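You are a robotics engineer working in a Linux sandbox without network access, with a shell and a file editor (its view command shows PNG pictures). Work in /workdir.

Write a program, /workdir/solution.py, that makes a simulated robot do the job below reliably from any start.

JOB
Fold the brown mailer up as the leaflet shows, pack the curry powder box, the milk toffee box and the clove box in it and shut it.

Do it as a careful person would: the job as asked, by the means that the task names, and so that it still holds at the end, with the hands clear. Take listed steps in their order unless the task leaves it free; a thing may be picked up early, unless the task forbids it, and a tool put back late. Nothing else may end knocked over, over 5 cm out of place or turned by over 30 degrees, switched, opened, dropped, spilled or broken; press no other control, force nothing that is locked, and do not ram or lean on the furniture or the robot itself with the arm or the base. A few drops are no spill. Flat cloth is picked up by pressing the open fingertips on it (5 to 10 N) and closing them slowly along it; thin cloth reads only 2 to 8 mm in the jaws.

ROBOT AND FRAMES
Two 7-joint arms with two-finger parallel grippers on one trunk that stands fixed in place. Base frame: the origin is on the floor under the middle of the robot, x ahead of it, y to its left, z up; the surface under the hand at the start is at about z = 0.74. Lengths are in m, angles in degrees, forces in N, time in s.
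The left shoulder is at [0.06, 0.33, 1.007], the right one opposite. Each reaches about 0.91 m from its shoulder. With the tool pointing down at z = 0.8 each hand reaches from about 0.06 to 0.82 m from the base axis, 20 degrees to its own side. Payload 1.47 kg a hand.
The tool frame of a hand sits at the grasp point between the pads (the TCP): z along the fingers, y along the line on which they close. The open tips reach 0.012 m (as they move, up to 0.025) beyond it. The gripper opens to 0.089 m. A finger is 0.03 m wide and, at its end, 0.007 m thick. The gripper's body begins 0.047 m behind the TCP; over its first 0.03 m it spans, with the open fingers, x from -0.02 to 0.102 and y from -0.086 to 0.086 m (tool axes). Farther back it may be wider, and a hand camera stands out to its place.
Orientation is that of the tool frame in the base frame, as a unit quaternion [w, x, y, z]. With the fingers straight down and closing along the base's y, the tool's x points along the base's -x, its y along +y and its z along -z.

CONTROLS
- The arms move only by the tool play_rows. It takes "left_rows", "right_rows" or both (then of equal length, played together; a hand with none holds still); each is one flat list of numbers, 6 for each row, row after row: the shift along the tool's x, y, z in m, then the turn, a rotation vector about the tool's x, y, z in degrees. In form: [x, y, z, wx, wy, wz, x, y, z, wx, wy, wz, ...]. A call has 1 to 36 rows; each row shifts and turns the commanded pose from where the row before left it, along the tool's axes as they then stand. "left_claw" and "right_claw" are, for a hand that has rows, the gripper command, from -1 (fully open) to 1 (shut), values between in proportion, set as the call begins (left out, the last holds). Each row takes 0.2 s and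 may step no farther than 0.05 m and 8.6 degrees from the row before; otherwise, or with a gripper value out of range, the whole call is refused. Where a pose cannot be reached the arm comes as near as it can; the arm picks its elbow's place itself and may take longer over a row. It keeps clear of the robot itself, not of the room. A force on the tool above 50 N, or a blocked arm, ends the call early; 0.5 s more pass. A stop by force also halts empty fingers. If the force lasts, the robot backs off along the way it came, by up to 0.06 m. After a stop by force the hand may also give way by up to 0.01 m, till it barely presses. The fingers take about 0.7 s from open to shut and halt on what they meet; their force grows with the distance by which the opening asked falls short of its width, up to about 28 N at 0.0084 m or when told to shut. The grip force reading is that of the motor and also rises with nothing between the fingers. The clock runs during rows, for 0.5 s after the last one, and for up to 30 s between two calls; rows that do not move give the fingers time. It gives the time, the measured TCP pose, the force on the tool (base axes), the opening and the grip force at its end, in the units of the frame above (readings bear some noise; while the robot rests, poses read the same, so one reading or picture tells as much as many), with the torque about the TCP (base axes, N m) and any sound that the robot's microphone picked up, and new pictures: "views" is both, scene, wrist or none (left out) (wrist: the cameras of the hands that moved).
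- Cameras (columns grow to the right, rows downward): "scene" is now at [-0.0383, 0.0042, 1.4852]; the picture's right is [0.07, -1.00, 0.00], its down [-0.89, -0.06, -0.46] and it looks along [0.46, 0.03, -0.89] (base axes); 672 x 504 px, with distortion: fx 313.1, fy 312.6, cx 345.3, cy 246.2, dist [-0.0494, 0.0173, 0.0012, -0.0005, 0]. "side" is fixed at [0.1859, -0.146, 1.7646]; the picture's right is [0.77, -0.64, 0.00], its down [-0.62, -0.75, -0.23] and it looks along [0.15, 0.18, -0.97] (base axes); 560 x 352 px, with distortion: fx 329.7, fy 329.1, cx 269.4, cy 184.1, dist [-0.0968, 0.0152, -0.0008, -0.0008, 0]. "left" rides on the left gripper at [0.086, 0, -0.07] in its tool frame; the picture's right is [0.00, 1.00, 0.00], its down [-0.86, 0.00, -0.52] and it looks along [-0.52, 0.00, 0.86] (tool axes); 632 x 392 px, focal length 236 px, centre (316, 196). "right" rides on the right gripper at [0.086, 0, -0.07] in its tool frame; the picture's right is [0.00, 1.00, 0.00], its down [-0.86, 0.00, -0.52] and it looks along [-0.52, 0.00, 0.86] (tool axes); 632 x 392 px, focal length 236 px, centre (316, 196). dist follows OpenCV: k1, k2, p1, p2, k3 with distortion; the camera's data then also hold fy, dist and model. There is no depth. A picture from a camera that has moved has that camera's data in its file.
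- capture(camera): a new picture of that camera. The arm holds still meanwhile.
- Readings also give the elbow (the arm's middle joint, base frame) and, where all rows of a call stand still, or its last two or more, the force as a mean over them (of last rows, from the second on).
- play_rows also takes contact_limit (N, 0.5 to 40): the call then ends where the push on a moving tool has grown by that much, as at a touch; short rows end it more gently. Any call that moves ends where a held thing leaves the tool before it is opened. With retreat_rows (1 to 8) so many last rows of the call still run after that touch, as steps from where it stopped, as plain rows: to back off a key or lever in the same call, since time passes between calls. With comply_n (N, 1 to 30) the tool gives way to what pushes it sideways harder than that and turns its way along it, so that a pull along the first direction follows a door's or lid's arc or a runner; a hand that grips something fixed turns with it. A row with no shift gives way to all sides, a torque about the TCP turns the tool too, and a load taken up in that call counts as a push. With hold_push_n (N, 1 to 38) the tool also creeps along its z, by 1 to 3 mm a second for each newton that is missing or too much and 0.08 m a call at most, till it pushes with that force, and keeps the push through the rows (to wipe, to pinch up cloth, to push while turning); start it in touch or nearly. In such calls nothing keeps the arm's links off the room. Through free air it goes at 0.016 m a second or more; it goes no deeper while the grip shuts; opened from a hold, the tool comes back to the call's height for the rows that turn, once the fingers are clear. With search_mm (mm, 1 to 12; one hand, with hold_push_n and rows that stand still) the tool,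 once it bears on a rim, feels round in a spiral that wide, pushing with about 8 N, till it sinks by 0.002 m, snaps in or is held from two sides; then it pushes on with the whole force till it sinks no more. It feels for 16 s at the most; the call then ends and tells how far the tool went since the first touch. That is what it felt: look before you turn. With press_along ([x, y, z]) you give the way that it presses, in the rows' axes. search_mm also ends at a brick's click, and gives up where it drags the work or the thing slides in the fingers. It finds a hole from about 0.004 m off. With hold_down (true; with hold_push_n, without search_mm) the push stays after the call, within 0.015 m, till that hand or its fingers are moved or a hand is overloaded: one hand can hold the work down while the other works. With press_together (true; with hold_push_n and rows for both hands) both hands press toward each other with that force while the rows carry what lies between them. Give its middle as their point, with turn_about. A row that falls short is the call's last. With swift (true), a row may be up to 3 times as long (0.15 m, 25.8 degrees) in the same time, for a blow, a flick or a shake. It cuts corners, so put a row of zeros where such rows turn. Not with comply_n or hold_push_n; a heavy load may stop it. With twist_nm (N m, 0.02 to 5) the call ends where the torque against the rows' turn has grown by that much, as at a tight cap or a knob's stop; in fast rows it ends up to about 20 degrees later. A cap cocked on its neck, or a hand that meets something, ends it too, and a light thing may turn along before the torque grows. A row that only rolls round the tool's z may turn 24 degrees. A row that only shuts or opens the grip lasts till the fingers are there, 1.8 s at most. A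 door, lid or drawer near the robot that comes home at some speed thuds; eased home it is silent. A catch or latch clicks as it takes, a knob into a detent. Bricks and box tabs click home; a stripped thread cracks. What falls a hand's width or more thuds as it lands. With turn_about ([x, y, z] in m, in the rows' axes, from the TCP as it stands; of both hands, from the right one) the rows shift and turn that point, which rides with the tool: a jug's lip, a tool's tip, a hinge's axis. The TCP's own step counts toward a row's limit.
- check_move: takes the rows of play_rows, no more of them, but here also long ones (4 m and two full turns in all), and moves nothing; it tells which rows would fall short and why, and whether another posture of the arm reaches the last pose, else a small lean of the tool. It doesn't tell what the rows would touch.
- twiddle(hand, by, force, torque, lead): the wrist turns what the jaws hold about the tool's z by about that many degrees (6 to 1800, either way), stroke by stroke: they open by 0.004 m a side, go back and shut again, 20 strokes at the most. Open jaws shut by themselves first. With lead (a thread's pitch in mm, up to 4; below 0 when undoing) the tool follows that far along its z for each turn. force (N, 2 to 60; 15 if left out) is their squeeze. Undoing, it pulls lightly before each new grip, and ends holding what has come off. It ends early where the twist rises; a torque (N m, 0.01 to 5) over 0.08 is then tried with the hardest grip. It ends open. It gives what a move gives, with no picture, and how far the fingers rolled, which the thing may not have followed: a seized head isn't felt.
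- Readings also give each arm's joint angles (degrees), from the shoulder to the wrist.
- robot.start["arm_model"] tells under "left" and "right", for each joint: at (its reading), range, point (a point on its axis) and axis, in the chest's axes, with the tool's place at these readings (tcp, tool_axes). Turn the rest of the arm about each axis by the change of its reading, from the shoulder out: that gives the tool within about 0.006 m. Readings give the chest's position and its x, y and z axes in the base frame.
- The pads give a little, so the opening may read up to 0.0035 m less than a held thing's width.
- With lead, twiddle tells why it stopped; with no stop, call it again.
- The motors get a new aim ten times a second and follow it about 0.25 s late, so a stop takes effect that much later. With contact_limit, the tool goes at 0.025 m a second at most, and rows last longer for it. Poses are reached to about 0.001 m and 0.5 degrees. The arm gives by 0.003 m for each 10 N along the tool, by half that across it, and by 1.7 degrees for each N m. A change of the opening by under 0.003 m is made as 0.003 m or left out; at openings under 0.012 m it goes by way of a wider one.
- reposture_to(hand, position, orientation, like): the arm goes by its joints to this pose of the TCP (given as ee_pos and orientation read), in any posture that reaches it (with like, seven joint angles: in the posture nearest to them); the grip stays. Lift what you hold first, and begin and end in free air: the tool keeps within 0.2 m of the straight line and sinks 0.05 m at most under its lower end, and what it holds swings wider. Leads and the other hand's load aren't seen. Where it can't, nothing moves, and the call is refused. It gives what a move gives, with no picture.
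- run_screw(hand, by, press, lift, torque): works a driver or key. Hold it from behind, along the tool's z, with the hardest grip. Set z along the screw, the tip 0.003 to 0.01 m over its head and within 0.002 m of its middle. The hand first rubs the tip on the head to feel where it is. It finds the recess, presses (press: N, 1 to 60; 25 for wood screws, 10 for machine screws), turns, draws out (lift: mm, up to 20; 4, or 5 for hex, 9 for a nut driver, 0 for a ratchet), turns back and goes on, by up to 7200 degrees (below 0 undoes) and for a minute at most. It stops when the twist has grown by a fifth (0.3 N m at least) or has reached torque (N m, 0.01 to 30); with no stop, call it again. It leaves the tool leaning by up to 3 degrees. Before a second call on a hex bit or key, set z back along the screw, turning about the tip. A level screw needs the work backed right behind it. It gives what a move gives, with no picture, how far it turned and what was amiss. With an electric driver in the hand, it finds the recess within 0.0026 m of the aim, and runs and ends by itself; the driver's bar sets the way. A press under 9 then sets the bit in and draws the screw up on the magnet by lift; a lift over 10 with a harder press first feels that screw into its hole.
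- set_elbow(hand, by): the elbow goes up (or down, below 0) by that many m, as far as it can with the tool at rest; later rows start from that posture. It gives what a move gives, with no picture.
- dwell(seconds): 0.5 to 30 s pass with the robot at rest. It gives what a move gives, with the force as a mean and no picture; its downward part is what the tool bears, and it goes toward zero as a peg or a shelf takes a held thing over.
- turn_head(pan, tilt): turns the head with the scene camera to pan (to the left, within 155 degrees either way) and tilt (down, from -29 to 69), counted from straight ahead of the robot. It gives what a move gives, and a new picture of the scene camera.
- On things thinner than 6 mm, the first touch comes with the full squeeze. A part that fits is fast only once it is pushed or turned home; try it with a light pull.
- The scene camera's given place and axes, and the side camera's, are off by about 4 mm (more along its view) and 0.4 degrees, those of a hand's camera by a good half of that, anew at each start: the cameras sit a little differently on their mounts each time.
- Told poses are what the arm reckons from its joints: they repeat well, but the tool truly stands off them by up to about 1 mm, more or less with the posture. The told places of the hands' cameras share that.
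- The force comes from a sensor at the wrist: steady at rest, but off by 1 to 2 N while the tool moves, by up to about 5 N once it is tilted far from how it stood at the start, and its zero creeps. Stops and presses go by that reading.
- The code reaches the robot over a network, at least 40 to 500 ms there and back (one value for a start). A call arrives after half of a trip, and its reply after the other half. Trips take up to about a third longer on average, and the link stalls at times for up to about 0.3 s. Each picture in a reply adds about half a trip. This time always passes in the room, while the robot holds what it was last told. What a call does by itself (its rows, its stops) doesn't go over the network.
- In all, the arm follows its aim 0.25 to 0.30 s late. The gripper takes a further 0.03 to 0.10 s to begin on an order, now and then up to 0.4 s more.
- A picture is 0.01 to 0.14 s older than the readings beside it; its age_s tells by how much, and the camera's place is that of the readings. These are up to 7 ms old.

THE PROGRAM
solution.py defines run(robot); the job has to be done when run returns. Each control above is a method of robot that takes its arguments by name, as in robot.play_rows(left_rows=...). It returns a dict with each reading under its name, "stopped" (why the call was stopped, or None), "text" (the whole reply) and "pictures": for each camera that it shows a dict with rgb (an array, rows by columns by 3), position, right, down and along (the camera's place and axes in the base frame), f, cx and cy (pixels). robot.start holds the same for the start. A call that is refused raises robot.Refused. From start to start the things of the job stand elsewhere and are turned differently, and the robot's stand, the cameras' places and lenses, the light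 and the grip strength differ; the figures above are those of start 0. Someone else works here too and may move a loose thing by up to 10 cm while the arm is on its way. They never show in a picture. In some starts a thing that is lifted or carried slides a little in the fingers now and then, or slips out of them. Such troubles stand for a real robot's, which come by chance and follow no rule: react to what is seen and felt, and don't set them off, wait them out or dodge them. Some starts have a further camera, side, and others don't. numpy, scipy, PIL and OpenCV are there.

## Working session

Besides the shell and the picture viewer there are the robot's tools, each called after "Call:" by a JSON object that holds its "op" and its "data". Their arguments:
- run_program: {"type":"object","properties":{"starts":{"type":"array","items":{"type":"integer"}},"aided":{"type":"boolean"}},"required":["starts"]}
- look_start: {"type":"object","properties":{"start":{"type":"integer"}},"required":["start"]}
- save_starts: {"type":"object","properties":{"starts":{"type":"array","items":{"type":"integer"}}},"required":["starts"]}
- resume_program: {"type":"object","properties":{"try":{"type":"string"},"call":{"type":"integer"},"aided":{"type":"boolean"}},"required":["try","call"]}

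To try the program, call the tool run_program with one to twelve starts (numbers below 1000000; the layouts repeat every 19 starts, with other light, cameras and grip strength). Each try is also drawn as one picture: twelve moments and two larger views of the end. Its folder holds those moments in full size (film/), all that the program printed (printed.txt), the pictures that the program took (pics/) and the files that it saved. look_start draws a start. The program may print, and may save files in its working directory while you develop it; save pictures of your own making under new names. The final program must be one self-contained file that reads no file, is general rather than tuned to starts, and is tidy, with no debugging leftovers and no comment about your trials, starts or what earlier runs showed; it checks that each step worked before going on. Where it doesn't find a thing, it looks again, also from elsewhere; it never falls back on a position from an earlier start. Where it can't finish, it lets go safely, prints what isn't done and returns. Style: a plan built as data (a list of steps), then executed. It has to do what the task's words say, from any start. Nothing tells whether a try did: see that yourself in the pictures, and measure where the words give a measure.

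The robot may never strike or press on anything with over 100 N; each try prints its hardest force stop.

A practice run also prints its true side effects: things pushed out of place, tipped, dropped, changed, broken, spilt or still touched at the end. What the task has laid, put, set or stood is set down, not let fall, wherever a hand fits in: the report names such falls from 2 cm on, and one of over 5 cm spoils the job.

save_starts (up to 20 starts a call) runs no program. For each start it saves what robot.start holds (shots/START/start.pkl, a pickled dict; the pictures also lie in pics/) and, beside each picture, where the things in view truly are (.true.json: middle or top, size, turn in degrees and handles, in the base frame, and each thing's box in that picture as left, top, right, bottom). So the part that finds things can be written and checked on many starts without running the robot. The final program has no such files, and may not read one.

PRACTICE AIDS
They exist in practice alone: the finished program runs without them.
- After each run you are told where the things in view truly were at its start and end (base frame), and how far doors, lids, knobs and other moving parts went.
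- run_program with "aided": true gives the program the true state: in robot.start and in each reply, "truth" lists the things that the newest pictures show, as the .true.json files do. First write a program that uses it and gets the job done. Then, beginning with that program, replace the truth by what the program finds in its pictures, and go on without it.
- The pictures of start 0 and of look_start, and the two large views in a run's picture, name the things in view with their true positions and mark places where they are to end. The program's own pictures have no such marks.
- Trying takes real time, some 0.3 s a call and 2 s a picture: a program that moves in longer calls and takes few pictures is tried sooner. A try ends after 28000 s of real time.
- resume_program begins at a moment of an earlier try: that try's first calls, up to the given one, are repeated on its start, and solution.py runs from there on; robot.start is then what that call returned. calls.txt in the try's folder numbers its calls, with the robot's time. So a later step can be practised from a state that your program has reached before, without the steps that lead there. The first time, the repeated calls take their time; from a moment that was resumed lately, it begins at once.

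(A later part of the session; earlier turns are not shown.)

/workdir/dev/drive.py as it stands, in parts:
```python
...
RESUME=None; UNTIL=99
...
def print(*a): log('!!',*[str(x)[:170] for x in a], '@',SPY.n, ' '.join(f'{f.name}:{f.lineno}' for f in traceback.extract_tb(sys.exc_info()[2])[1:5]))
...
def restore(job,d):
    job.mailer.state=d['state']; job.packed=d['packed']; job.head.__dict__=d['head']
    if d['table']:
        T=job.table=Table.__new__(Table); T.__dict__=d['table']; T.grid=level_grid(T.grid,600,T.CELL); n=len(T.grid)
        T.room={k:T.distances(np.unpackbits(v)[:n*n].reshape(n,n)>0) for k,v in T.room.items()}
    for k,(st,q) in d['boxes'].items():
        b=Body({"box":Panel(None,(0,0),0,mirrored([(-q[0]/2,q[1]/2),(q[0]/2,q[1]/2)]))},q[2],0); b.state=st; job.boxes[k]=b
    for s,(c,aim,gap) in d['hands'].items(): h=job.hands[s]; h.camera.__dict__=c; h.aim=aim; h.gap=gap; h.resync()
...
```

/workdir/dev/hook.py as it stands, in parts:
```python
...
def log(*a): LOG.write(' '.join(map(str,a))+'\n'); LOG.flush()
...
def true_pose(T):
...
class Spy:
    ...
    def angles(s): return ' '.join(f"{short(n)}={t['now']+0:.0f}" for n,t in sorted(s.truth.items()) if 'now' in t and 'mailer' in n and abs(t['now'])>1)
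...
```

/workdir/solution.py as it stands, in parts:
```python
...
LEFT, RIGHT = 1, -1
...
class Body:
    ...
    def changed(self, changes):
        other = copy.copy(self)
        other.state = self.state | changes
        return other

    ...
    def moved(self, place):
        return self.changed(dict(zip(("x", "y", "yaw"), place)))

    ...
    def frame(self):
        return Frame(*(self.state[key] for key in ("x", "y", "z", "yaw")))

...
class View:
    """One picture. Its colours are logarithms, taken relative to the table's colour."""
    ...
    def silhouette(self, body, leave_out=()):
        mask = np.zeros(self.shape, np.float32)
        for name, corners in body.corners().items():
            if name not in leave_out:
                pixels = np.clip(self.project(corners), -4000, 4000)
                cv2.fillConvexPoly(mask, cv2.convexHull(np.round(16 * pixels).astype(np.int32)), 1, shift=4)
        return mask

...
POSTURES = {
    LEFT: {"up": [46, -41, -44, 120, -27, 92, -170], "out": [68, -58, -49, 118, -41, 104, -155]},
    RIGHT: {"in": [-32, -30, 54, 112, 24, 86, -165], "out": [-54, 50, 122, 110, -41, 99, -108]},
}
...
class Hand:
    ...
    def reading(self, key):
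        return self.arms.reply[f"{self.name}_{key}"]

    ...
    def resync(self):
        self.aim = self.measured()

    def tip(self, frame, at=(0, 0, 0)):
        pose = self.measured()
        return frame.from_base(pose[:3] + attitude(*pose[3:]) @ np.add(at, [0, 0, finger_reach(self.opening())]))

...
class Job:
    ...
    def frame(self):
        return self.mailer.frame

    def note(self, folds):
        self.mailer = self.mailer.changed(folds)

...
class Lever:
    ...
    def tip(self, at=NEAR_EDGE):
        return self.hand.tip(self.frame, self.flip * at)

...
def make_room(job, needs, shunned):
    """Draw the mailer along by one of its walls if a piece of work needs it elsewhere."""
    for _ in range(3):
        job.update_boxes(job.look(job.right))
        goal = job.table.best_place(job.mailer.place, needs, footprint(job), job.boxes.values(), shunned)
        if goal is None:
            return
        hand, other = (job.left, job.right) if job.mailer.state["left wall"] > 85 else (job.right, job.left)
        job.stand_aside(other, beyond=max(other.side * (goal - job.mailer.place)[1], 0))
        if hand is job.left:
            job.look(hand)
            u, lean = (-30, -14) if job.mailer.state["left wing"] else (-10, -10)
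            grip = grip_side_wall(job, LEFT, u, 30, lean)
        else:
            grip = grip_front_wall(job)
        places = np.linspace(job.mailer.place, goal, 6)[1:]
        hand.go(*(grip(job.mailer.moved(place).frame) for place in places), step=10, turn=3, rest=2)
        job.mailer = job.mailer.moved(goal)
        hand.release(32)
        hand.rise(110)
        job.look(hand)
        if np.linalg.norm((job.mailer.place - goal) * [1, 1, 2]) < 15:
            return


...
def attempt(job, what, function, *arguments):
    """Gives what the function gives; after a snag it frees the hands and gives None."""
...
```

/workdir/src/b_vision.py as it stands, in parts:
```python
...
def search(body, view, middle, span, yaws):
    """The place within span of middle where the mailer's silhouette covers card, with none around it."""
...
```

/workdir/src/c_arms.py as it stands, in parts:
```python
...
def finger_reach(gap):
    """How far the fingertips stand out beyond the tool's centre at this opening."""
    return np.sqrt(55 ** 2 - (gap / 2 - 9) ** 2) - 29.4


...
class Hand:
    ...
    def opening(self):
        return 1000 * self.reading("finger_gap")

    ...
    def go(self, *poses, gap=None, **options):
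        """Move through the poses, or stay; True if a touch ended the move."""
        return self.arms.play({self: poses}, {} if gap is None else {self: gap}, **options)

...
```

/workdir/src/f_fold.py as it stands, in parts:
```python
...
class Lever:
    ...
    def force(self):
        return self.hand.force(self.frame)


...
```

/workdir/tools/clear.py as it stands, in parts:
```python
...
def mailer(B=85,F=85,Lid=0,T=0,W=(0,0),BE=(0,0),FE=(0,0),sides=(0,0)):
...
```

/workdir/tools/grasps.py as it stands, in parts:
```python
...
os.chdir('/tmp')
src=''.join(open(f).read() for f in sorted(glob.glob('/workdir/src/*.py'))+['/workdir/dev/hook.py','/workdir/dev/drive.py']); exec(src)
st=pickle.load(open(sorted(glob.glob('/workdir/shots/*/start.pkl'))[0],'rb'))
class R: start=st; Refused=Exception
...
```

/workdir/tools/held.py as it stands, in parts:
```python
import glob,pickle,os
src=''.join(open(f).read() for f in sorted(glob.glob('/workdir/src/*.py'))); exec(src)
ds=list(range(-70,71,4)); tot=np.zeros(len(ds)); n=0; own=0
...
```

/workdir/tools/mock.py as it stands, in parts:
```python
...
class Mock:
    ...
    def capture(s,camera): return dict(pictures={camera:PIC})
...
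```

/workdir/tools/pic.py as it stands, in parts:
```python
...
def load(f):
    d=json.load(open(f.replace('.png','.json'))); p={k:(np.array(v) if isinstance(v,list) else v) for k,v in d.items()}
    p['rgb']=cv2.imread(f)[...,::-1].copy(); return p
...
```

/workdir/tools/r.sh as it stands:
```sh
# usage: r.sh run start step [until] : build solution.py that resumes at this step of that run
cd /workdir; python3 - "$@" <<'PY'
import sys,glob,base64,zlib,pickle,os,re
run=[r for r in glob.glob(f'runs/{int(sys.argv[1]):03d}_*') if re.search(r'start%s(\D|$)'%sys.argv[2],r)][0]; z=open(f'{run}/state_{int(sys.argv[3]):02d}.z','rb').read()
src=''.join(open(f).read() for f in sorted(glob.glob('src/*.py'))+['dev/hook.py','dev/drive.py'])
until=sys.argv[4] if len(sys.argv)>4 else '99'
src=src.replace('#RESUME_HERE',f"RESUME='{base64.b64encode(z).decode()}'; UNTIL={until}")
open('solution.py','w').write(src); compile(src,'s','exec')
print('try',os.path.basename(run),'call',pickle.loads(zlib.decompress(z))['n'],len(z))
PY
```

```bash
cd /workdir && awk '/^== 5/,/^== 6/' runs/081_start209/log.txt | sed -n '/^304/,/^326/p' | cut -c1-110; awk '$1>=303 && $1<=326 {printf "%s:%.1f%s ", $1,$2,($4=="play_rows"?"":substr($4,1,3))}' runs/081_start209/calls.txt; echo; awk '$1>=305 && $1<=329 {printf "%s:%.1f%s ", $1,$2,($4=="play_rows"?"":substr($4,1,3))}' runs/080_start209/calls.txt; echo; grep -B12 -A3 "^!! raise the front" runs/081_start210/log.txt | cut -c1-150; cd runs/080_start209/pics; python3 -c "
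import cv2,numpy as np
cv2.imwrite('/tmp/m.png',np.hstack([cv2.imread(f) for f in ('377_left.png','380_left.png')]))"
```

```text
304 hold_front_wall r[-55.6 -38.7 8.2] F[-5.5 -6.9 20.9]  
305 lock_side_wall l[-2.5 60.2 75.9] F[-0.5 0.6 0.6] (22)  
306 lock_side_wall l[-2.1 66. 76. ] F[-0.1 0.5 0.8] g14.1 (22)  
307 lock_side_wall l[-2.1 71. 75.3] F[-0.5 0.3 0.8] g24.8 (22)  
308 lock_side_wall l[-2.4 75.2 75.3] F[-0.2 0.5 0.9] g35.9 (20)  
309 lock_side_wall l[-2.1 80.2 75.3] F[-0.6 0.2 0.6] g46.8 (20)  
310 lock_side_wall l[-2.1 83.5 75.4] F[-0.5 0.2 1. ] g56.1 (20)  
311 lock_side_wall l[-1.7 78.5 57. ] F[0. 1.6 3. ] (21)  
312 lock_side_wall l[-2.3 74.7 46.7] F[-0.1 0.4 1.4] g49.1 (23)  
313 lock_side_wall l[-2. 76.9 36.2] F[-0. 0.2 2.6] g46.0 (23)  
314 lock_side_wall l[-2.8 79.1 25.3] F[-0.4 -1. 1.6] g41.6 (22)  
315 lock_side_wall l[-2.2 82.1 17.9] F[-0.2 -0.8 1.9] g35.7 (22)  
316 lock_side_wall l[-2.2 84.9 15.3] F[-0.6 -0.7 1.6] g30.0 (22)  
317 lock_side_wall l[-2.2 86.7 15.4] F[0.2 -1.5 0.1] g26.0 (22)  
318 lock_side_wall l[-1.6 89.2 16.2] F[1.8 0.7 0.8] g20.8 (22)  
319 lock_side_wall l[-1.6 92.1 17.5] F[1.5 -2. 1.2] g15.5 (21)  
320 lock_side_wall l[-2. 95. 17.6] F[2.8 3.4 -0. ] g9.7 (21)  
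321 lock_side_wall l[-2.2 95.1 17.6] F[-0.1 0.4 -0.2] g24.4 (21)  
322 lock_side_wall l[-2.1 92.6 85.3] F[-0.4 0.1 -0.1] (22)  
323 lock_side_wall l[-1.7 91.4 79.9] F[-0.5 0.2 -0.1] g0.0 (21)  
324 lock_side_wall l[-1.9 90.7 66.5] F[-0.8 -1.1 1.1] (21) TOUCH click, click
325 lock_side_wall l[-1. 89.5 64.5] F[-3.6 -1.4 10.8] (23)  
326 lock_side_wall l[-2.2 91.3 130.4] F[-0.5 0.3 0.1] (22)  
303:755.5 304:758.8 305:761.2 306:762.3 307:763.9 308:765.5 309:766.6 310:767.7 311:770.1 312:772.0 313:773.9 314:775.8 315:777.5 316:779.0 317:780.8 318:783.3 319:785.1 320:786.8 321:789.3 322:791.6 323:793.2 324:795.5 325:798.8 326:800.7 
305:766.8 306:770.1 307:772.5 308:774.2 309:775.8 310:777.5 311:778.7 312:779.8 313:782.2 314:784.6 315:786.1 316:787.8 317:790.0 318:793.1 319:794.6 320:802.2 321:803.3 322:805.5 323:807.7 324:811.2 325:813.0 326:813.4cap 327:815.5 328:816.8 329:817.1cap 
26 perch r[-20.7 -150.8 200.8] F[0.3 0.3 -0.1]  
   >> 27 r [395.1 163.3 -34.7] err [-0.3  0.4  0. ] sup 0.99 [0.2 0.2 0.1] 
28 perch l[-20.1 150.5 321.1] F[-0.1 0.5 0.1] g0.0  
29 perch l[-19.9 150.5 201.2] F[0.1 0.3 0. ]  
30 raise_front_wall l[34.3 19.7 101.3] F[-0. 0.6 -0.4]  
31 pin l[26.8 20.3 39.4] F[-0. 0.4 0. ]  
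32 pin l[26.8 19.4 13.3] F[0.2 0.1 -0.2]  
33 pin l[27. 19.5 7.2] F[0.2 0.1 0.8] TOUCH 
34 pin l[27.1 19.6 5.4] F[-5.7 -1.9 18.6] ERR[0 0 7 0 0 1] J[46 34 -41 118 50 74 -61]  
35 pin l[27.1 19.7 5.1] F[-6.8 -1.8 24.7]  
   >> 36 r [395.3 163.3 -34.7] err [-0.1  0.3  0.1] sup 0.87 [0.2 0.3 0.1] 
37 raise_front_wall (26) r[-86. -139.7 163.2] F[0. 0. 0.] g40.1 ERR[-11 -111 103 16 0 0] J[-32 -34 88 119 38 68 -123]  
!! raise the front wall: the right hand did not get where it was sent @ 37 raise_front_wall:1011 go:468 play:613
38 let_go (26) r[-85.7 -139.6 163.4] F[-0.1 0.1 0. ] g40.1  
39 let_go (26) r[-85.7 -139.6 163.3] F[-0.1 0.1 0.1] ERR[0 0 -70 0 0 0] J[-32 -34 88 119 38 68 -123]  
40 let_go (26) r[-85.7 -139.6 163.3] F[-0.1 0.2 -0.1]  
```

View /tmp/m.png

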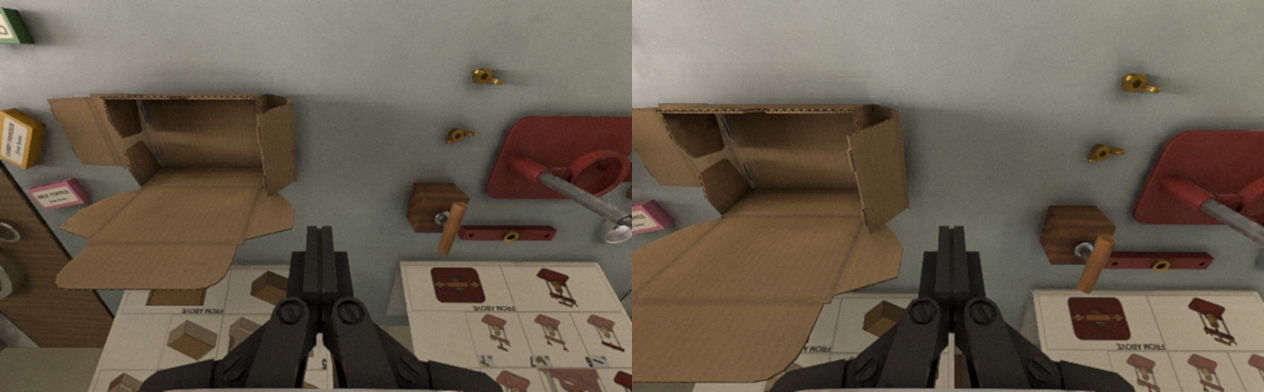

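```bash
cd /workdir && cat > dev/e20.py <<'E'

def run(robot):
    global SPY
    SPY=robot=Spy(robot); job=Job(robot); robot.job=job; robot.rows=[]
    d=pickle.loads(zlib.decompress(base64.b64decode(RESUME))); restore(job,d); robot.n=306
    job.left.posture=POSTURES[LEFT]["out"]; job.right.posture=POSTURES[RIGHT]["in"]
    job.left.aim[3]=-180; job.right.aim[3]=-90; job.left.resync(); job.right.resync()
    robot.capture(camera='scene'); job.mailer=job.mailer.moved(true_pose(robot.truth)); log(job.mailer.place,robot.angles(),job.left.tip(job.frame),job.right.tip(job.frame))
    log(np.round(job.left.reading('joint angles')),np.round(job.right.reading('joint angles')))
    attempt(job,'lock',lock_side_wall,LEFT); robot.capture(camera='scene'); log(robot.angles(),true_pose(robot.truth))
E
sh tools/r.sh 81 209 5; cat dev/e20.py >> solution.py
cat > /tmp/c1.py <<'E'
import glob,pickle,os,json,zlib
os.chdir('/tmp')
src=''.join(open(f).read() for f in sorted(glob.glob('/workdir/src/*.py'))+['/workdir/dev/hook.py','/workdir/dev/drive.py']); exec(src)
import builtins; print=builtins.print
st=pickle.load(open(sorted(glob.glob('/workdir/shots/*/start.pkl'))[0],'rb'))
class R: start=st; Refused=Exception
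job=Job(R); restore(job,pickle.loads(zlib.decompress(open('/workdir/runs/081_start209/state_05.z','rb').read())))
job.mailer=job.mailer.moved([368,61,7]); parts=['left wall','left ridge','left lining']; job.note(dict.fromkeys(parts,90))
ims=[]
for n in (377,380):
    p=json.load(open(f'/workdir/runs/080_start209/pics/{n}_left.json')); p['rgb']=cv2.imread(f'/workdir/runs/080_start209/pics/{n}_left.png')[...,::-1]
    v=View(p,job.left.camera,job.frame.origin); f=_fitted(job,v,job.mailer,parts); print(f.body.place,f.support,f.doubt); job.mailer=job.mailer.moved(f.body.place)
    choices=[(90,90,90)]+[(w,*c) for w in range(0,76,5) for c in ((0,0),(40,15),(50,55))]+[(52,58,12)]
    masks=np.array([v.silhouette(job.mailer.changed(dict(zip(parts,a)))) for a in choices]); ch=masks-masks[0]
    sc=np.sum(ch*(v.card-0.5*v.lit)-0.1*abs(ch),(1,2)); print([(choices[i],int(sc[i])) for i in np.argsort(-sc)[:5]])
    ims.append(np.dstack([masks[0],v.card,masks[-1]])[:,:400]*255)
cv2.imwrite('/tmp/m.png',np.hstack(ims))
E
python3 /tmp/c1.py
```

```text
try 081_start209 call 246 3196
[376.4  67.7   0.3] 0.6580645161290323 {'x': np.float64(0.2764869717183716), 'y': np.float64(6.993087928320586), 'yaw': np.float64(0.13312628448268365), 'front wall': np.float64(0.35775097596012834), 'back wall': np.float64(4.0), 'left back ear': np.float64(4.0), 'left front ear': np.float64(3.979625705852812), 'right back ear': np.float64(4.0), 'right front ear': np.float64(3.998296573781113)}
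[((30, 50, 55), 1022), ((25, 50, 55), 1014), ((35, 50, 55), 952), ((30, 40, 15), 899), ((60, 0, 0), 881)]
[376.7  88.9  -0. ] 0.7233201581027668 {'x': np.float64(0.19873004460018895), 'y': np.float64(0.8365673718871566), 'yaw': np.float64(0.09507255300702701), 'front wall': np.float64(0.27123408279972777), 'back wall': np.float64(3.511378788351645), 'left back ear': np.float64(4.0), 'left front ear': np.float64(3.99365183335193), 'right back ear': np.float64(2.724042121112046), 'right front ear': np.float64(4.0)}
[((52, 58, 12), 864), ((55, 40, 15), 784), ((55, 50, 55), 766), ((50, 50, 55), 712), ((50, 40, 15), 659)][ WARN:0@0.570] global loadsave.cpp:1063 imwrite_ Unsupported depth image for selected encoder is fallbacked to CV_8U.
```

Call:
{"op": "resume_program", "data": {"try": "080_start209", "call": 306, "aided": true}}

```text
start 209: the program ran to its end; ended at 813 s after 24 calls; force stops 0; side effects: mailer front is still touched; picture: runs/082_start209/film.png
truly, at the start (base frame, m): brown mailer middle [0.329, 0.158, 0.741], turned -57.0 degrees; curry powder box middle [0.385, -0.202, 0.75], turned 142.0 degrees; brown mailer inside top [0.332, 0.16, 0.743], turned -57.0 degrees; milk toffee box middle [0.482, -0.196, 0.749], turned 102.0 degrees; clove box middle [0.242, -0.149, 0.749], turned -91.0 degrees; cup lid middle [0.567, -0.35, 0.746], turned 90.0 degrees; brown mailer back wall middle [0.402, 0.205, 0.741], turned to -0.0 degrees (shut 90.0, open 0.0); cup lid middle [0.485, -0.372, 0.746], turned 90.0 degrees; brown mailer right back ear middle [0.465, 0.106, 0.741], turned to 0.0 degrees (shut 90.0, open 0.0); brown mailer lid middle [0.473, 0.252, 0.741], turned to -0.0 degrees (shut 90.0, open 0.0); brown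 mailer right lid wing middle [0.532, 0.162, 0.741], turned to 0.0 degrees (shut 90.0, open 0.0); cup lid middle [0.481, -0.454, 0.746], turned 90.0 degrees; brown mailer right outer wall middle [0.398, 0.052, 0.741], turned to -0.0 degrees (shut 90.0, open 0.0); brown mailer left back ear middle [0.337, 0.303, 0.741], turned to 0.0 degrees (shut 90.0, open 0.0); brown mailer right wall top middle [0.416, 0.023, 0.741], turned to 0.0 degrees (shut 90.0, open 0.0); brown mailer left lid wing middle [0.416, 0.342, 0.741], turned to 0.0 degrees (shut 90.0, open 0.0)
truly, at the end (base frame, m): brown mailer middle [0.38, 0.107, 0.742], turned -90.0 degrees; curry powder box middle [0.385, -0.202, 0.75], turned 142.0 degrees; brown mailer inside top [0.384, 0.107, 0.743], turned -90.0 degrees; milk toffee box middle [0.482, -0.196, 0.749], turned 102.0 degrees; clove box middle [0.242, -0.149, 0.749], turned -91.0 degrees; brown mailer front wall middle [0.324, 0.108, 0.772], turned to 89.8 degrees (shut 90.0, open 0.0); brown mailer right front ear middle [0.348, 0.012, 0.771], turned to 82.6 degrees (shut 90.0, open 0.0); brown mailer left lid wing middle [0.441, 0.214, 0.858], turned to -0.0 degrees (shut 90.0, open 0.0); brown mailer left wall top middle [0.381, 0.2, 0.803], turned to 83.0 degrees (shut 90.0, open 0.0); brown mailer right outer wall middle [0.379, -0.019, 0.742], turned to 0.2 degrees (shut 90.0, open 0.0); brown mailer right back ear middle [0.413, 0.009, 0.772], turned to 78.2 degrees (shut 90.0, open 0.0); brown mailer lid middle [0.44, 0.107, 0.858], turned to 1.0 degrees (shut 90.0, open 0.0); brown mailer tuck flap middle [0.441, 0.107, 0.939], turned to 1.0 degrees (shut 90.0, open 0.0); brown mailer left inner wall middle [0.381, 0.196, 0.773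], turned to 96.2 degrees (shut 90.0, open 0.0); brown mailer back wall middle [0.438, 0.107, 0.772], turned to 87.9 degrees (shut 90.0, open 0.0); brown mailer left outer wall middle [0.381, 0.203, 0.772], turned to 89.6 degrees (shut 90.0, open 0.0)
truly, parts that move: brown mailer back wall turns from 90 (shut) to 0 (open) degrees: -0 at the start, -0 to 146.3 on the way, 87.9 at the end; brown mailer right back ear turns from 90 (shut) to 0 (open) degrees: 0 at the start, -22.4 to 134.4 on the way, 78.2 at the end; brown mailer lid turns from 90 (shut) to 0 (open) degrees: -0 at the start, -0.1 to 14.3 on the way, 1 at the end; brown mailer right lid wing turns from 90 (shut) to 0 (open) degrees: 0 at the start, 0 to 0.2 on the way, 0.1 at the end; brown mailer right outer wall turns from 90 (shut) to 0 (open) degrees: -0 at the start, -2.8 to 0.7 on the way, 0.2 at the end; brown mailer left back ear turns from 90 (shut) to 0 (open) degrees: 0 at the start, -22.4 to 133.7 on the way, 90 at the end; brown mailer right wall top turns from 90 (shut) to 0 (open) degrees: 0 at the start, -1.1 to 0.6 on the way, -0.9 at the end; brown mailer left lid wing turns from 90 (shut) to 0 (open) degrees: 0 at the start, 0 to 0 on the way, -0 at the end
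```

```bash
cd /workdir && cut -c1-130 runs/082_start209/log.txt; cd runs/080_start209/pics; python3 -c "
import json,numpy as np
for f in ('310_right','311_right','325_left','377_left','380_left','385_right','387_right','390_left'): print(f,np.round(1000*np.array(json.load(open(f+'.json'))['position'])))"
```

```text
[377.9 105.    0. ] F=90 lBE=89 lFE=89 lI=13 lO=87 lTop=90 rBE=78 rFE=83 [-2.9 72.9 63. ] [-57.3 -41.    7.6]
[  73.  -18.  -49.  157.  -34.   32. -127.] [-61. -38. 116. 128.  60.  44. 103.]
308 lock_side_wall l[-2.1 60.3 75.4] F[-0.3 0.7 0.6] (23)  
309 lock_side_wall l[-3. 65.9 74.9] F[-0.2 0.5 0.7] g14.1 (23)  
310 lock_side_wall l[-2.2 70.5 75.5] F[-0.7 0.5 0.5] g24.8 (23)  
311 lock_side_wall l[-2. 75.5 75.4] F[-0.4 0.4 0.7] g35.7 (23)  
312 lock_side_wall l[-2.6 80. 75. ] F[-0.2 0.2 0.8] g46.8 (23)  
313 lock_side_wall l[-2.3 83.7 75.5] F[-0.1 0.1 0.7] g56.1 (23)  
314 lock_side_wall l[-2.5 78.5 56.7] F[0.5 0.2 1.9] (22)  
315 lock_side_wall l[-2.5 74.6 46.7] F[-1.2 0.6 2.3] g50.0 (21)  
316 lock_side_wall l[-2.6 76.8 36.2] F[0.5 -0.1 2.5] g46.4 (21)  
317 lock_side_wall l[-3. 79.2 25.2] F[-0.5 -0.6 2. ] g41.6 (22)  
318 lock_side_wall l[-2.3 81.8 18.2] F[-0.4 -0.7 1.8] g35.7 (22)  
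319 lock_side_wall l[-2.7 84.6 14.5] F[0.2 -1. 1.4] g30.0 (22)  
320 lock_side_wall l[-3.2 86.6 14.9] F[0.3 -3.4 -0.1] g26.0 (21)  
321 lock_side_wall l[-1.7 89.7 16.8] F[-0.6 0.2 -3. ] g18.9 (22)  
322 lock_side_wall l[-1.6 92. 17.3] F[-1.3 -2. -1.1] g14.1 (21)  
323 lock_side_wall l[-1.5 94.3 17.1] F[-0.4 3.2 0.1] g9.2 (23)  
324 lock_side_wall l[-1.9 93.4 17.4] F[-0.7 0.8 -0.1] g24.4 (23)  
325 lock_side_wall l[-1.6 93.1 85.3] F[-0.6 0.3 -0.3] (22)  
326 lock_side_wall l[-1.2 92.6 79.8] F[-0.6 0.3 -0.1] g0.0 (23)  
327 lock_side_wall l[-1.9 92. 66.2] F[-0.6 0.3 0.2] (21) TOUCH click, click
328 lock_side_wall l[-1.4 91.2 65.7] F[-4.6 2.1 11.7] (21)  
329 lock_side_wall l[-1.7 92.2 131.4] F[-0.7 0.2 -0.2] (23)  
B=88 F=90 lI=96 lO=90 lTop=83 rBE=78 rFE=83 [380.4 107.2  -0.2]
310_right [ 272.  -43. 1037.]
311_right [ 272.  -43. 1037.]
325_left [ 269.  254. 1034.]
377_left [ 272.  254. 1104.]
380_left [ 270.  272. 1035.]
385_right [ 270.  -33. 1035.]
387_right [ 270.  -61. 1036.]
390_left [ 270.  240. 1035.]
```

```bash
cd /workdir && cat > solution.py <<'E'
def run(robot):
    open('log.txt','w').write(robot.start['text'])
    robot.capture(camera='scene')
E
```

```text
(no output)
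```

Call:
{"op": "resume_program", "data": {"try": "080_start209", "call": 315}}

```text
start 209: the program ran to its end; ended at 787 s after 1 calls; force stops 0; side effects: mailer front is still touched; mailer left side is still touched; mailer left roll is still touched; mailer left inner is still touched; picture: runs/083_start209/film.png
truly, at the start (base frame, m): brown mailer middle [0.329, 0.158, 0.741], turned -57.0 degrees; curry powder box middle [0.385, -0.202, 0.75], turned 142.0 degrees; brown mailer inside top [0.332, 0.16, 0.743], turned -57.0 degrees; milk toffee box middle [0.482, -0.196, 0.749], turned 102.0 degrees; clove box middle [0.242, -0.149, 0.749], turned -91.0 degrees; cup lid middle [0.567, -0.35, 0.746], turned 90.0 degrees; brown mailer back wall middle [0.402, 0.205, 0.741], turned to -0.0 degrees (shut 90.0, open 0.0); cup lid middle [0.485, -0.372, 0.746], turned 90.0 degrees; brown mailer right back ear middle [0.465, 0.106, 0.741], turned to 0.0 degrees (shut 90.0, open 0.0); brown mailer lid middle [0.473, 0.252, 0.741], turned to -0.0 degrees (shut 90.0, open 0.0); brown mailer right lid wing middle [0.532, 0.162, 0.741], turned to 0.0 degrees (shut 90.0, open 0.0); cup lid middle [0.481, -0.454, 0.746], turned 90.0 degrees; brown mailer right outer wall middle [0.398, 0.052, 0.741], turned to -0.0 degrees (shut 90.0, open 0.0); brown mailer left back ear middle [0.337, 0.303, 0.741], turned to 0.0 degrees (shut 90.0, open 0.0); brown mailer right wall top middle [0.416, 0.023, 0.741], turned to 0.0 degrees (shut 90.0, open 0.0); brown mailer left lid wing middle [0.416, 0.342, 0.741], turned to 0.0 degrees (shut 90.0, open 0.0)
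truly, at the end (base frame, m): brown mailer middle [0.379, 0.1, 0.741], turned -91.0 degrees; curry powder box middle [0.385, -0.202, 0.75], turned 142.0 degrees; brown mailer inside top [0.383, 0.1, 0.743], turned -91.0 degrees; milk toffee box middle [0.482, -0.196, 0.749], turned 102.0 degrees; clove box middle [0.242, -0.149, 0.749], turned -91.0 degrees; brown mailer left wall top middle [0.38, 0.191, 0.802], turned to 93.3 degrees (shut 90.0, open 0.0); brown mailer left inner wall middle [0.38, 0.16, 0.79], turned to 18.4 degrees (shut 90.0, open 0.0); brown mailer left outer wall middle [0.38, 0.195, 0.772], turned to 90.8 degrees (shut 90.0, open 0.0); brown mailer front wall middle [0.323, 0.1, 0.772], turned to 89.9 degrees (shut 90.0, open 0.0); brown mailer left front ear middle [0.348, 0.186, 0.771], turned to 104.0 degrees (shut 90.0, open 0.0); brown mailer right front ear middle [0.346, 0.005, 0.771], turned to 82.7 degrees (shut 90.0, open 0.0); brown mailer left back ear middle [0.414, 0.189, 0.773], turned to 96.4 degrees (shut 90.0, open 0.0); brown mailer left lid wing middle [0.445, 0.206, 0.858], turned to -0.0 degrees (shut 90.0, open 0.0); brown mailer right outer wall middle [0.378, -0.027, 0.742], turned to 0.1 degrees (shut 90.0, open 0.0); brown mailer right back ear middle [0.412, 0.002, 0.773], turned to 78.2 degrees (shut 90.0, open 0.0); brown mailer back wall middle [0.438, 0.099, 0.772], turned to 85.4 degrees (shut 90.0, open 0.0)
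truly, parts that move: brown mailer back wall turns from 90 (shut) to 0 (open) degrees: -0 at the start, -0 to 85.4 on the way, 85.4 at the end; brown mailer right back ear turns from 90 (shut) to 0 (open) degrees: 0 at the start, 0 to 78.2 on the way, 78.2 at the end; brown mailer lid turns from 90 (shut) to 0 (open) degrees: -0 at the start, -0 to 1 on the way, 1 at the end; brown mailer right lid wing turns from 90 (shut) to 0 (open) degrees: 0 at the start, 0 to 0 on the way, 0 at the end; brown mailer right outer wall turns from 90 (shut) to 0 (open) degrees: -0 at the start, -0 to 0.1 on the way, 0.1 at the end; brown mailer left back ear turns from 90 (shut) to 0 (open) degrees: 0 at the start, 0 to 96.8 on the way, 96.4 at the end; brown mailer right wall top turns from 90 (shut) to 0 (open) degrees: 0 at the start, 0 to 0 on the way, 0 at the end; brown mailer left lid wing turns from 90 (shut) to 0 (open) degrees: 0 at the start, 0 to 0 on the way, -0 at the end
```

```bash
cd /workdir && head -c 1100 runs/083_start209/log.txt; python3 - <<'E'
import pickle,glob,numpy as np
np.set_printoptions(suppress=True,linewidth=200,precision=0)
st=pickle.load(open(sorted(glob.glob('/workdir/shots/*/start.pkl'))[0],'rb'))
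print([j['range'] for j in st['arm_model']['left']['joints']] if 'joints' in st['arm_model']['left'] else st['arm_model']['left'])
for f in sorted(glob.glob('runs/06[579]*/track.pkl')+glob.glob('runs/07[16]*/track.pkl')+glob.glob('runs/081*/track.pkl')):
    T=[t for t in pickle.load(open(f,'rb')) if t[1]=='lock_side_wall' and t[2]=='left']
    if len(T)>8: print(f[5:-10],T[0][7],T[0][5],T[7][5],T[0][6]*1000)
E
```

```text
t: 786.1
left_ee_pos: [0.3759, 0.182, 0.8148]
left_orientation: [0.07, -0.003, 0.998, 0.003]
left_contact_force: [2.5, 13.6, 15.9]
left_moment: [0.22, 0.12, -0.25]
left_finger_gap: 0.0556
left_finger_force: 11.9
left_joint angles: [73.6, -14.5, -51.3, 157.5, -32.3, 28.1, -129.0]
left_elbow: [0.0878, 0.3811, 1.299]
right_ee_pos: [0.3217, 0.0567, 0.7717]
right_orientation: [0.038, -0.702, 0.71, 0.038]
right_contact_force: [-0.1, -9.6, 8.5]
right_moment: [0.26, 0.13, -0.1]
right_finger_gap: 0.0032
right_finger_force: 24.6
right_joint angles: [-61.0, -38.4, 115.8, 129.2, 60.5, 43.5, 103.0]
right_elbow: [0.0049, -0.1319, 1.2219]
right joints allow a turn about the tool's z of: [80.0, -310.0]
chest position: [-0.0002, 0.0, 1.007]
chest axes: [[1.0, 0.0, 0.0002], [0.0, 1.0, 0.0], [-0.0002, 0.0, 1.0]]
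head pan, tilt: [-15.6, 68.8]{'at': [69.05, -22.46, -38.41, 114.86, -13.79, 83.17, -145.43], 'range': [[-175.0, 175.0], [-116.0, 118.0], [-175.0, 175.0], [-3.0, 181.0], [-175.0, 175.0], [-95.0, 178.0], [-175.0, 175.0]], 'point': [[0.06, 0.33, 0.0], [0.06, 0.33, 0.0], [0.02, 0.4346, 0.2708], [0.064, 0.4107, 0.2865], [0.3622, 0.2285, 0.3212], [0.3622, 0.2285, 0.3212], [0.425, 0.1853, 0.2243]], 'axis': [[0.0, 0.0, -1.0], [0.9339, 0.3575, 0.0], [0.1366, -0.3568, -0.9241], [0.5265, 0.8164, -0.2374], [-0.8188, 0.5621, 0.1169], [0.5659, 0.8245, -0.0006], [-0.0013, 0.0016, 1.0]], 'slides': [False, False, False, False, False, False, False], 'tcp': [0.4252, 0.1851, 0.0745], 'tool_axes': [[-1.0, -0.0018, -0.0012], [-0.0018, 1.0, -0.0016], [0.0013, -0.0016, -1.0]]}
076_start130 [386. 209.   8.] [  72.  -44.  -64.  160.  -58.   51. -117.] [  73.  -40.  -72.  161.  -64.   45. -117.] [  47.  521. 1235.]
076_start191 [374. 109.   1.] [  73.  -20.  -47.  156.  -34.   35. -125.] [  73.  -15.  -51.  159.  -33.   27. -128.] [  77.  406. 1294.]
076_start193 [366. 184.   4.] [  74.  -44.  -62.  161.  -57.   50. -117.] [  74.  -40.  -69.  163.  -63.   44. -116.] [  53.  520. 1236.]
076_start199 [372. 154.  -0.] [  81.  -39.  -64.  158.  -55.   48. -118.] [  82.  -35.  -71.  160.  -60.   41. -118.] [  81.  501. 1249.]
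076_start201 [447. 145.   4.] [ 101.  -34.  -82.  144.  -55.   47. -116.] [ 104.  -33.  -90.  146.  -60.   42. -115.] [ 141.  477. 1252.]
081_start205 [372.  87.   4.] [  73.  -17.  -42.  155.  -30.   34. -120.] [  73.  -12.  -45.  158.  -30.   27. -122.] [  80.  387. 1299.]
081_start207 [392. 182.  -1.] [  83.  -45.  -71.  156.  -61.   53. -121.] [  84.  -43.  -79.  157.  -67.   48. -120.] [  85.  531. 1225.]
081_start209 [375. 111.  -0.] [  74.  -21.  -49.  156.  -34.   36. -126.] [  74.  -15.  -53.  159.  -35.   27. -128.] [  79.  410. 1293.]
081_start210 [368. 115.   0.] [  72.  -23.  -47.  158.  -36.   36. -124.] [  72.  -17.  -51.  160.  -37.   28. -126.] [  72.  418. 1291.]
```

```bash
cd /workdir && ls runs/083_start209/film runs/083_start209/pics | tr '\n' ' '; python3 - <<'E'
import cv2,numpy as np
im=cv2.imread('/workdir/runs/083_start209/film.png'); print(im.shape)
cv2.imwrite('/tmp/m.png',im[600:])
E
```

```text
runs/083_start209/film: 00_767s.png 01_767s.png 02_767s.png 03_786s.png 04_786s.png 05_786s.png 06_786s.png 07_786s.png 08_786s.png 09_787s.png 10_787s.png 11_787s.png  runs/083_start209/pics: 369_scene.json 369_scene.png (1000, 1280, 3)
```

View /tmp/m.png

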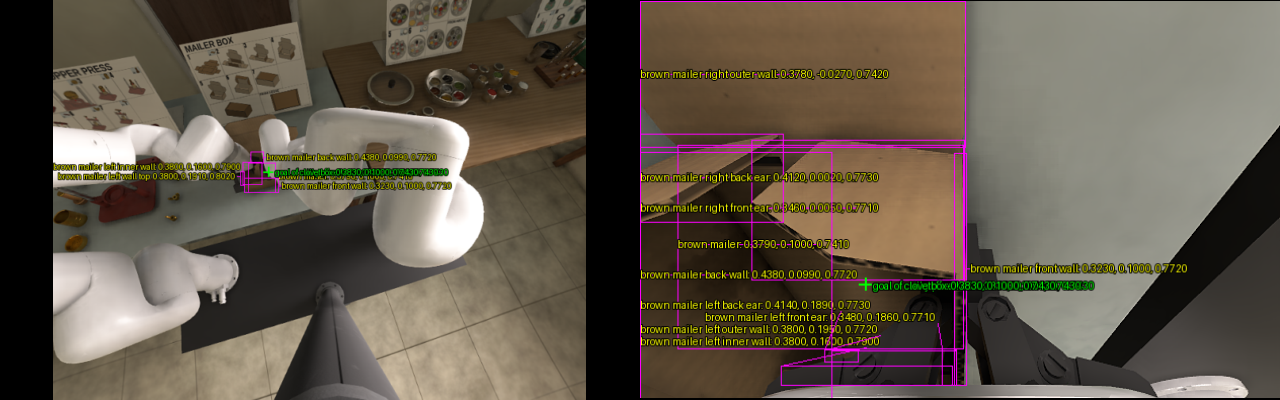

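```bash
cd /workdir && cat > dev/e21.py <<'E'

def run(robot):
    global SPY
    SPY=robot=Spy(robot); job=Job(robot); robot.job=job; robot.rows=[]
    d=pickle.loads(zlib.decompress(base64.b64decode(RESUME))); restore(job,d); robot.n=312
    h=job.left; h.aim[3]=-180; job.right.aim[3]=-90; h.resync(); job.right.resync()
    robot.capture(camera='left'); robot.capture(camera='scene'); job.mailer=job.mailer.moved(true_pose(robot.truth)); log(job.mailer.place,robot.angles(),h.tip(job.frame),h.aim,h.opening(),h.force(job.frame))
    base=h.aim.copy()
    def at(v,z,gap): return base+[0,v+gap/2-83.5,z-76+finger_reach(gap)-finger_reach(56),0,0,0]
    for v,z,gap in ((53,66,56),(50,57,56),(50.3,52,49.2),(50.3,47,49.2)):
        h.go(at(v,z,gap),gap=gap,step=4,rest=2,exact=False); robot.capture(camera='left'); log(robot.angles(),true_pose(robot.truth))
E
sh tools/r.sh 81 209 5; cat dev/e21.py >> solution.py
```

```text
try 081_start209 call 246 3196
```

Call:
{"op": "resume_program", "data": {"try": "080_start209", "call": 312, "aided": true}}

```text
start 209: the program ran to its end; ended at 791 s after 10 calls; force stops 0; side effects: mailer front is still touched; mailer left side is still touched; mailer left roll is still touched; mailer left inner is still touched; picture: runs/084_start209/film.png
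truly, at the start (base frame, m): brown mailer middle [0.329, 0.158, 0.741], turned -57.0 degrees; curry powder box middle [0.385, -0.202, 0.75], turned 142.0 degrees; brown mailer inside top [0.332, 0.16, 0.743], turned -57.0 degrees; milk toffee box middle [0.482, -0.196, 0.749], turned 102.0 degrees; clove box middle [0.242, -0.149, 0.749], turned -91.0 degrees; cup lid middle [0.567, -0.35, 0.746], turned 90.0 degrees; brown mailer back wall middle [0.402, 0.205, 0.741], turned to -0.0 degrees (shut 90.0, open 0.0); cup lid middle [0.485, -0.372, 0.746], turned 90.0 degrees; brown mailer right back ear middle [0.465, 0.106, 0.741], turned to 0.0 degrees (shut 90.0, open 0.0); brown mailer lid middle [0.473, 0.252, 0.741], turned to -0.0 degrees (shut 90.0, open 0.0); brown mailer right lid wing middle [0.532, 0.162, 0.741], turned to 0.0 degrees (shut 90.0, open 0.0); cup lid middle [0.481, -0.454, 0.746], turned 90.0 degrees; brown mailer right outer wall middle [0.398, 0.052, 0.741], turned to -0.0 degrees (shut 90.0, open 0.0); brown mailer left back ear middle [0.337, 0.303, 0.741], turned to 0.0 degrees (shut 90.0, open 0.0); brown mailer right wall top middle [0.416, 0.023, 0.741], turned to 0.0 degrees (shut 90.0, open 0.0); brown mailer left lid wing middle [0.416, 0.342, 0.741], turned to 0.0 degrees (shut 90.0, open 0.0)
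truly, at the end (base frame, m): brown mailer middle [0.379, 0.104, 0.741], turned -91.0 degrees; curry powder box middle [0.385, -0.202, 0.75], turned 142.0 degrees; brown mailer inside top [0.383, 0.104, 0.743], turned -91.0 degrees; milk toffee box middle [0.482, -0.196, 0.749], turned 102.0 degrees; clove box middle [0.242, -0.149, 0.749], turned -91.0 degrees; brown mailer left wall top middle [0.38, 0.195, 0.802], turned to 92.2 degrees (shut 90.0, open 0.0); brown mailer left inner wall middle [0.38, 0.163, 0.792], turned to 16.1 degrees (shut 90.0, open 0.0); brown mailer front wall middle [0.323, 0.104, 0.772], turned to 89.8 degrees (shut 90.0, open 0.0); brown mailer left outer wall middle [0.38, 0.199, 0.772], turned to 90.9 degrees (shut 90.0, open 0.0); brown mailer left front ear middle [0.348, 0.189, 0.771], turned to 106.5 degrees (shut 90.0, open 0.0); brown mailer right front ear middle [0.347, 0.009, 0.771], turned to 82.7 degrees (shut 90.0, open 0.0); brown mailer left back ear middle [0.414, 0.193, 0.773], turned to 97.1 degrees (shut 90.0, open 0.0); brown mailer left lid wing middle [0.446, 0.21, 0.858], turned to -0.0 degrees (shut 90.0, open 0.0); brown mailer right outer wall middle [0.378, -0.023, 0.742], turned to 0.1 degrees (shut 90.0, open 0.0); brown mailer right back ear middle [0.413, 0.006, 0.773], turned to 78.2 degrees (shut 90.0, open 0.0); brown mailer back wall middle [0.438, 0.103, 0.772], turned to 85.3 degrees (shut 90.0, open 0.0)
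truly, parts that move: brown mailer back wall turns from 90 (shut) to 0 (open) degrees: -0 at the start, -0 to 85.3 on the way, 85.3 at the end; brown mailer right back ear turns from 90 (shut) to 0 (open) degrees: 0 at the start, 0 to 78.2 on the way, 78.2 at the end; brown mailer lid turns from 90 (shut) to 0 (open) degrees: -0 at the start, -0 to 1 on the way, 1 at the end; brown mailer right lid wing turns from 90 (shut) to 0 (open) degrees: 0 at the start, 0 to 0 on the way, 0 at the end; brown mailer right outer wall turns from 90 (shut) to 0 (open) degrees: -0 at the start, -0 to 0.1 on the way, 0.1 at the end; brown mailer left back ear turns from 90 (shut) to 0 (open) degrees: 0 at the start, 0 to 98.1 on the way, 97.1 at the end; brown mailer right wall top turns from 90 (shut) to 0 (open) degrees: 0 at the start, 0 to 0 on the way, 0 at the end; brown mailer left lid wing turns from 90 (shut) to 0 (open) degrees: 0 at the start, 0 to 0 on the way, -0 at the end
```

```bash
cd /workdir && cut -c1-150 runs/084_start209/log.txt; cd runs/084_start209/pics; python3 -c "
import cv2,glob,numpy as np
fs=sorted(glob.glob('*_left.png')); print(fs)
ims=[cv2.imread(f)[60:,130:500] for f in fs]
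cv2.imwrite('/tmp/m.png',np.hstack([ims[0],ims[2],ims[4]]))"
```

```text
[378.4 105.7  -0.2] F=90 lBE=87 lFE=88 lI=13 lO=75 lTop=82 rBE=78 rFE=83 [-3.1 81.  76.2] [ 372.3  186.7  837.9 -180.2   -8.1   -0.1] 56.0999999999999
315 run l[-3.9 78.5 65.9] F[-0.1 0.3 0.8] g56.1 (22)  
F=90 lBE=88 lFE=89 lI=14 lO=77 lTop=89 rBE=78 rFE=83 [378.4 105.7  -0.2]
317 run l[-2.4 75.4 58.9] F[-2.4 0.9 7. ] g57.5 (21)  
F=90 lBE=90 lFE=90 lI=12 lO=90 lTop=88 rBE=78 rFE=83 [378.4 106.   -0.1]
319 run l[-2.2 76.9 58.2] F[-4.9 14.6 18.7] g53.1 (21)  
F=90 lBE=98 lFE=106 lI=10 lO=91 lTop=91 rBE=78 rFE=83 [378.6 105.7  -0.2]
321 run l[-0.1 78.5 54.5] F[-1.8 19.4 21.6] g56.1 ERR[3 6 6 0 1 -1] J[74 -15 -51 157 -32 29 -129] (23)  
B=85 F=90 lBE=97 lFE=107 lI=16 lO=91 lTop=92 rBE=78 rFE=83 [379.4 103.8  -0.7]
['366_left.png', '369_left.png', '371_left.png', '373_left.png', '375_left.png']
```

View /tmp/m.png

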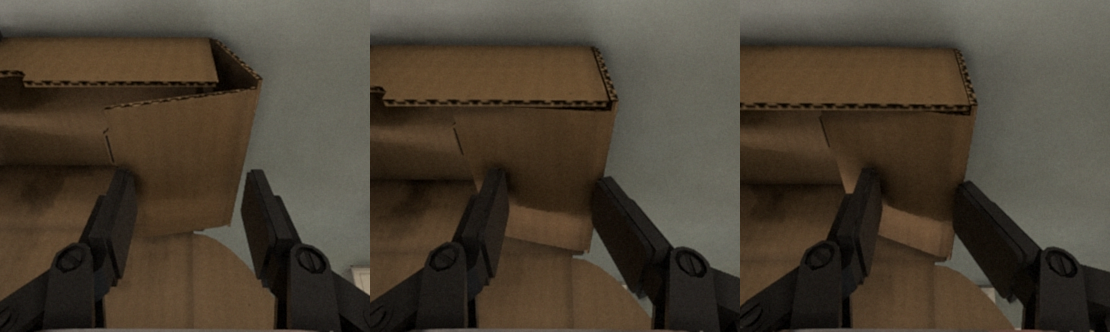

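```bash
cd /workdir && python3 - <<'E'
import re,glob,numpy as np
np.set_printoptions(suppress=True,linewidth=200,precision=1)
R={'l':[],'r':[]}
for f in sorted(glob.glob('runs/0[5-8]*/log.txt')):
    L=open(f).read().split('\n'); err=None
    for i,l in enumerate(L):
        m=re.search(r'>> \d+ . .* err \[(.*?)\] sup (\S+)',l)
        if m: err=[float(x) for x in m[1].split()]+[float(m[2])]
        m=re.match(r'\d+ lock_side_wall ([lr]).* g5[56]\.\d',l)
        if m and err:
            n=re.match(r'\d+ lock_side_wall [lr]\[(.*?)\] F\[(.*?)\]',L[i+1])
            if n and float(n[1].split()[2])<62: R[m[1]].append([float(x) for x in n[2].split()]+err+[int(f[5:8])])
for k,v in R.items():
    v=np.array(v); print(k,len(v)); print(np.percentile(v,[0,5,50,95,100],axis=0)); print(v[np.argsort(-v[:,2])[:4]])
E
```

```text
l 70
[[-1.4 -1.2  0.  -2.7 -0.9 -0.3  0.7 51. ]
 [-0.8 -1.   0.3 -0.9 -0.4 -0.1  0.7 53. ]
 [ 0.2  0.2  1.5  0.6  0.6  0.2  0.7 59. ]
 [ 1.4  1.1  3.3  2.   1.4  0.5  0.7 78.7]
 [ 1.5  1.6  4.3  2.2  1.7  0.6  0.8 81. ]]
[[-0.2  1.1  4.3  1.4  0.9 -0.   0.7 58. ]
 [-1.1  0.1  4.1  0.9  0.6 -0.3  0.7 53. ]
 [ 0.   1.5  4.1 -0.1  1.2  0.   0.7 57. ]
 [-0.6 -1.2  3.3  1.3  1.   0.   0.7 51. ]]
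r 1
[[ 0.9 -0.7  0.1  0.9 -1.7 -0.2  0.8 57. ]
 [ 0.9 -0.7  0.1  0.9 -1.7 -0.2  0.8 57. ]
 [ 0.9 -0.7  0.1  0.9 -1.7 -0.2  0.8 57. ]
 [ 0.9 -0.7  0.1  0.9 -1.7 -0.2  0.8 57. ]
 [ 0.9 -0.7  0.1  0.9 -1.7 -0.2  0.8 57. ]]
[[ 0.9 -0.7  0.1  0.9 -1.7 -0.2  0.8 57. ]]
```

```bash
cd /workdir && grep -A9 "^def pin" keep/src_070/f_fold.py; python3 - <<'E'
import re,glob,numpy as np
for f in sorted(glob.glob('runs/076*/log.txt')+glob.glob('runs/081*/log.txt')):
    L=open(f).read().split('\n'); out=[]
    for i,l in enumerate(L):
        if re.match(r'\d+ pin .*TOUCH',l):
            g=lambda s:'%.0f'%np.linalg.norm([float(x) for x in re.search(r'F\[(.*?)\]',s)[1].split()]) if 'F[' in s else '-'
            out.append('/'.join(g(x) for x in L[i:i+3]))
    print(f[5:17],' '.join(out))
E
sed -n '/^41 /,/^50 /p' runs/081_start210/log.txt | cut -c1-140; python3 - <<'E'
import pickle,glob,numpy as np
np.set_printoptions(suppress=True,linewidth=200,precision=0)
for f in sorted(glob.glob('/workdir/runs/076*/track.pkl')+glob.glob('/workdir/runs/081*/track.pkl')):
    T=[t for t in pickle.load(open(f,'rb')) if t[1]=='raise_front_wall' and t[2]=='right']
    print(f[14:26],T[0][7],T[0][3],T[0][5],T[0][6]*1000)
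E
```

```text
def pin(hand, stance, u, v, force, z=0):
    """Set the fingertips on card that lies at this height, ease into the push and leave them pressing."""
    hand.go(stance(u, v, z + 40), step=25)
    hand.go(stance(u, v, z + 13), step=10)
    if not hand.go(stance(u, v, z - 4), step=3, touch=3):
        raise Snag("there is no card under the holding hand")
    hand.go(hand.aim - [0, 0, 0.15 * force, 0, 0, 0], step=2, rest=1, exact=False)
    hand.bear_down(force, rest=6)


076_start130 1/20/28 1/26/31 1/20/25 1/15/25 1/16/20
076_start191 2/18/27 1/29/31 1/23/26 2/20/26 3/16/20
076_start193 2/23/28 1/24/31 1/20/26 1/17/26
076_start199 1/25/27 2/36/31 1/20/25 1/17/26 3/11/19
076_start201 1/20/27 1/23/30 1/22/26 1/15/25 1/14/20
081_start205 2/19/26 4/49/- 5/5/- 2/49/- 2/38/31 1/25/26 1/22/26 2/13/19
081_start207 1/18/27 1/22/30 1/21/30 0/22/26 1/16/26 1/14/21
081_start209 1/22/27 2/36/32 1/23/26 1/21/26 2/16/20
081_start210 1/20/26 2/20/27 1/47/28 1/25/26 1/21/26 1/12/19
41 perch (26) r[-19.4 -150.6 270.4] F[0.2 0.2 -0.1] g0.0  
42 perch (26) r[-19.6 -150.7 270.1] F[-0.1 0.1 0. ]  
43 let_go l[27.3 19.6 5.7] F[-2. -0.5 10.7]  
44 let_go l[27.4 19.7 5.7] F[-1.8 -0.3 10.4] g0.0  
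45 let_go l[36. 59.4 58.2] F[-0.1 0.1 -0.3]  
46 let_go l[35.8 57.9 269.7] F[-0.2 -0.1 -0.1]  
47 perch l[-20.1 149.8 269.7] F[-0.2 -0. -0.2] g0.0  
48 perch l[-20.3 150.2 270.2] F[-0.4 -0. -0.2]  
   >> 49 r [396.6 164.5 -35. ] err [0.6 0.8 0.1] sup 0.78 [0.4 0.3 0.1] 
50 perch r[-19.3 -150.2 269.8] F[0.2 0.3 -0.3] g0.0  
076_start130 [393. 180.  22.] [277.  90. 825. 202.   0.   0.] [   5.   25.   60.  125.  -30.   46. -118.] [ 202. -273. 1262.]
076_start191 [395. 162. -35.] [256. 207. 824. 146.   0.   0.] [ -60.  -52.  115.   99.   52.   66. -107.] [ -22.  -95. 1171.]
076_start193 [341. 214.  20.] [225. 127. 825. 199.  -0.   0.] [ -53.  -28.  120.  122.   33.   48. -152.] [  -2. -173. 1252.]
076_start199 [337. 161.  -8.] [192. 139. 824. 172.  -0.   0.] [ -40.  -42.  107.  120.   49.   57. -131.] [ -67. -158. 1214.]
076_start201 [428. 207.   8.] [295. 147. 826. 188.   0.  -0.] [  14.   36.   55.  111.  -36.   53. -100.] [ 238. -239. 1228.]
081_start205 [378.  90.  20.] [261.   2. 824. 199.  -0.   0.] [  -6.   -2.   66.  144.    3.   37. -142.] [  76. -284. 1301.]
081_start207 [435. 140.  19.] [316.  56. 825. 198.   0.   0.] [  -1.   21.   59.  128.  -26.   44. -123.] [ 193. -287. 1270.]
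081_start209 [327. 159.  33.] [233.  45. 823. 213.  -0.   1.] [  -1.    9.   66.  139.  -14.   39. -137.] [ 129. -284. 1293.]
081_start210 [395. 163. -35.] [245.  98. 927. 161.   0.   0.] [ -32.  -34.   88.  119.   38.   68. -123.] [ -51. -197. 1249.]
```

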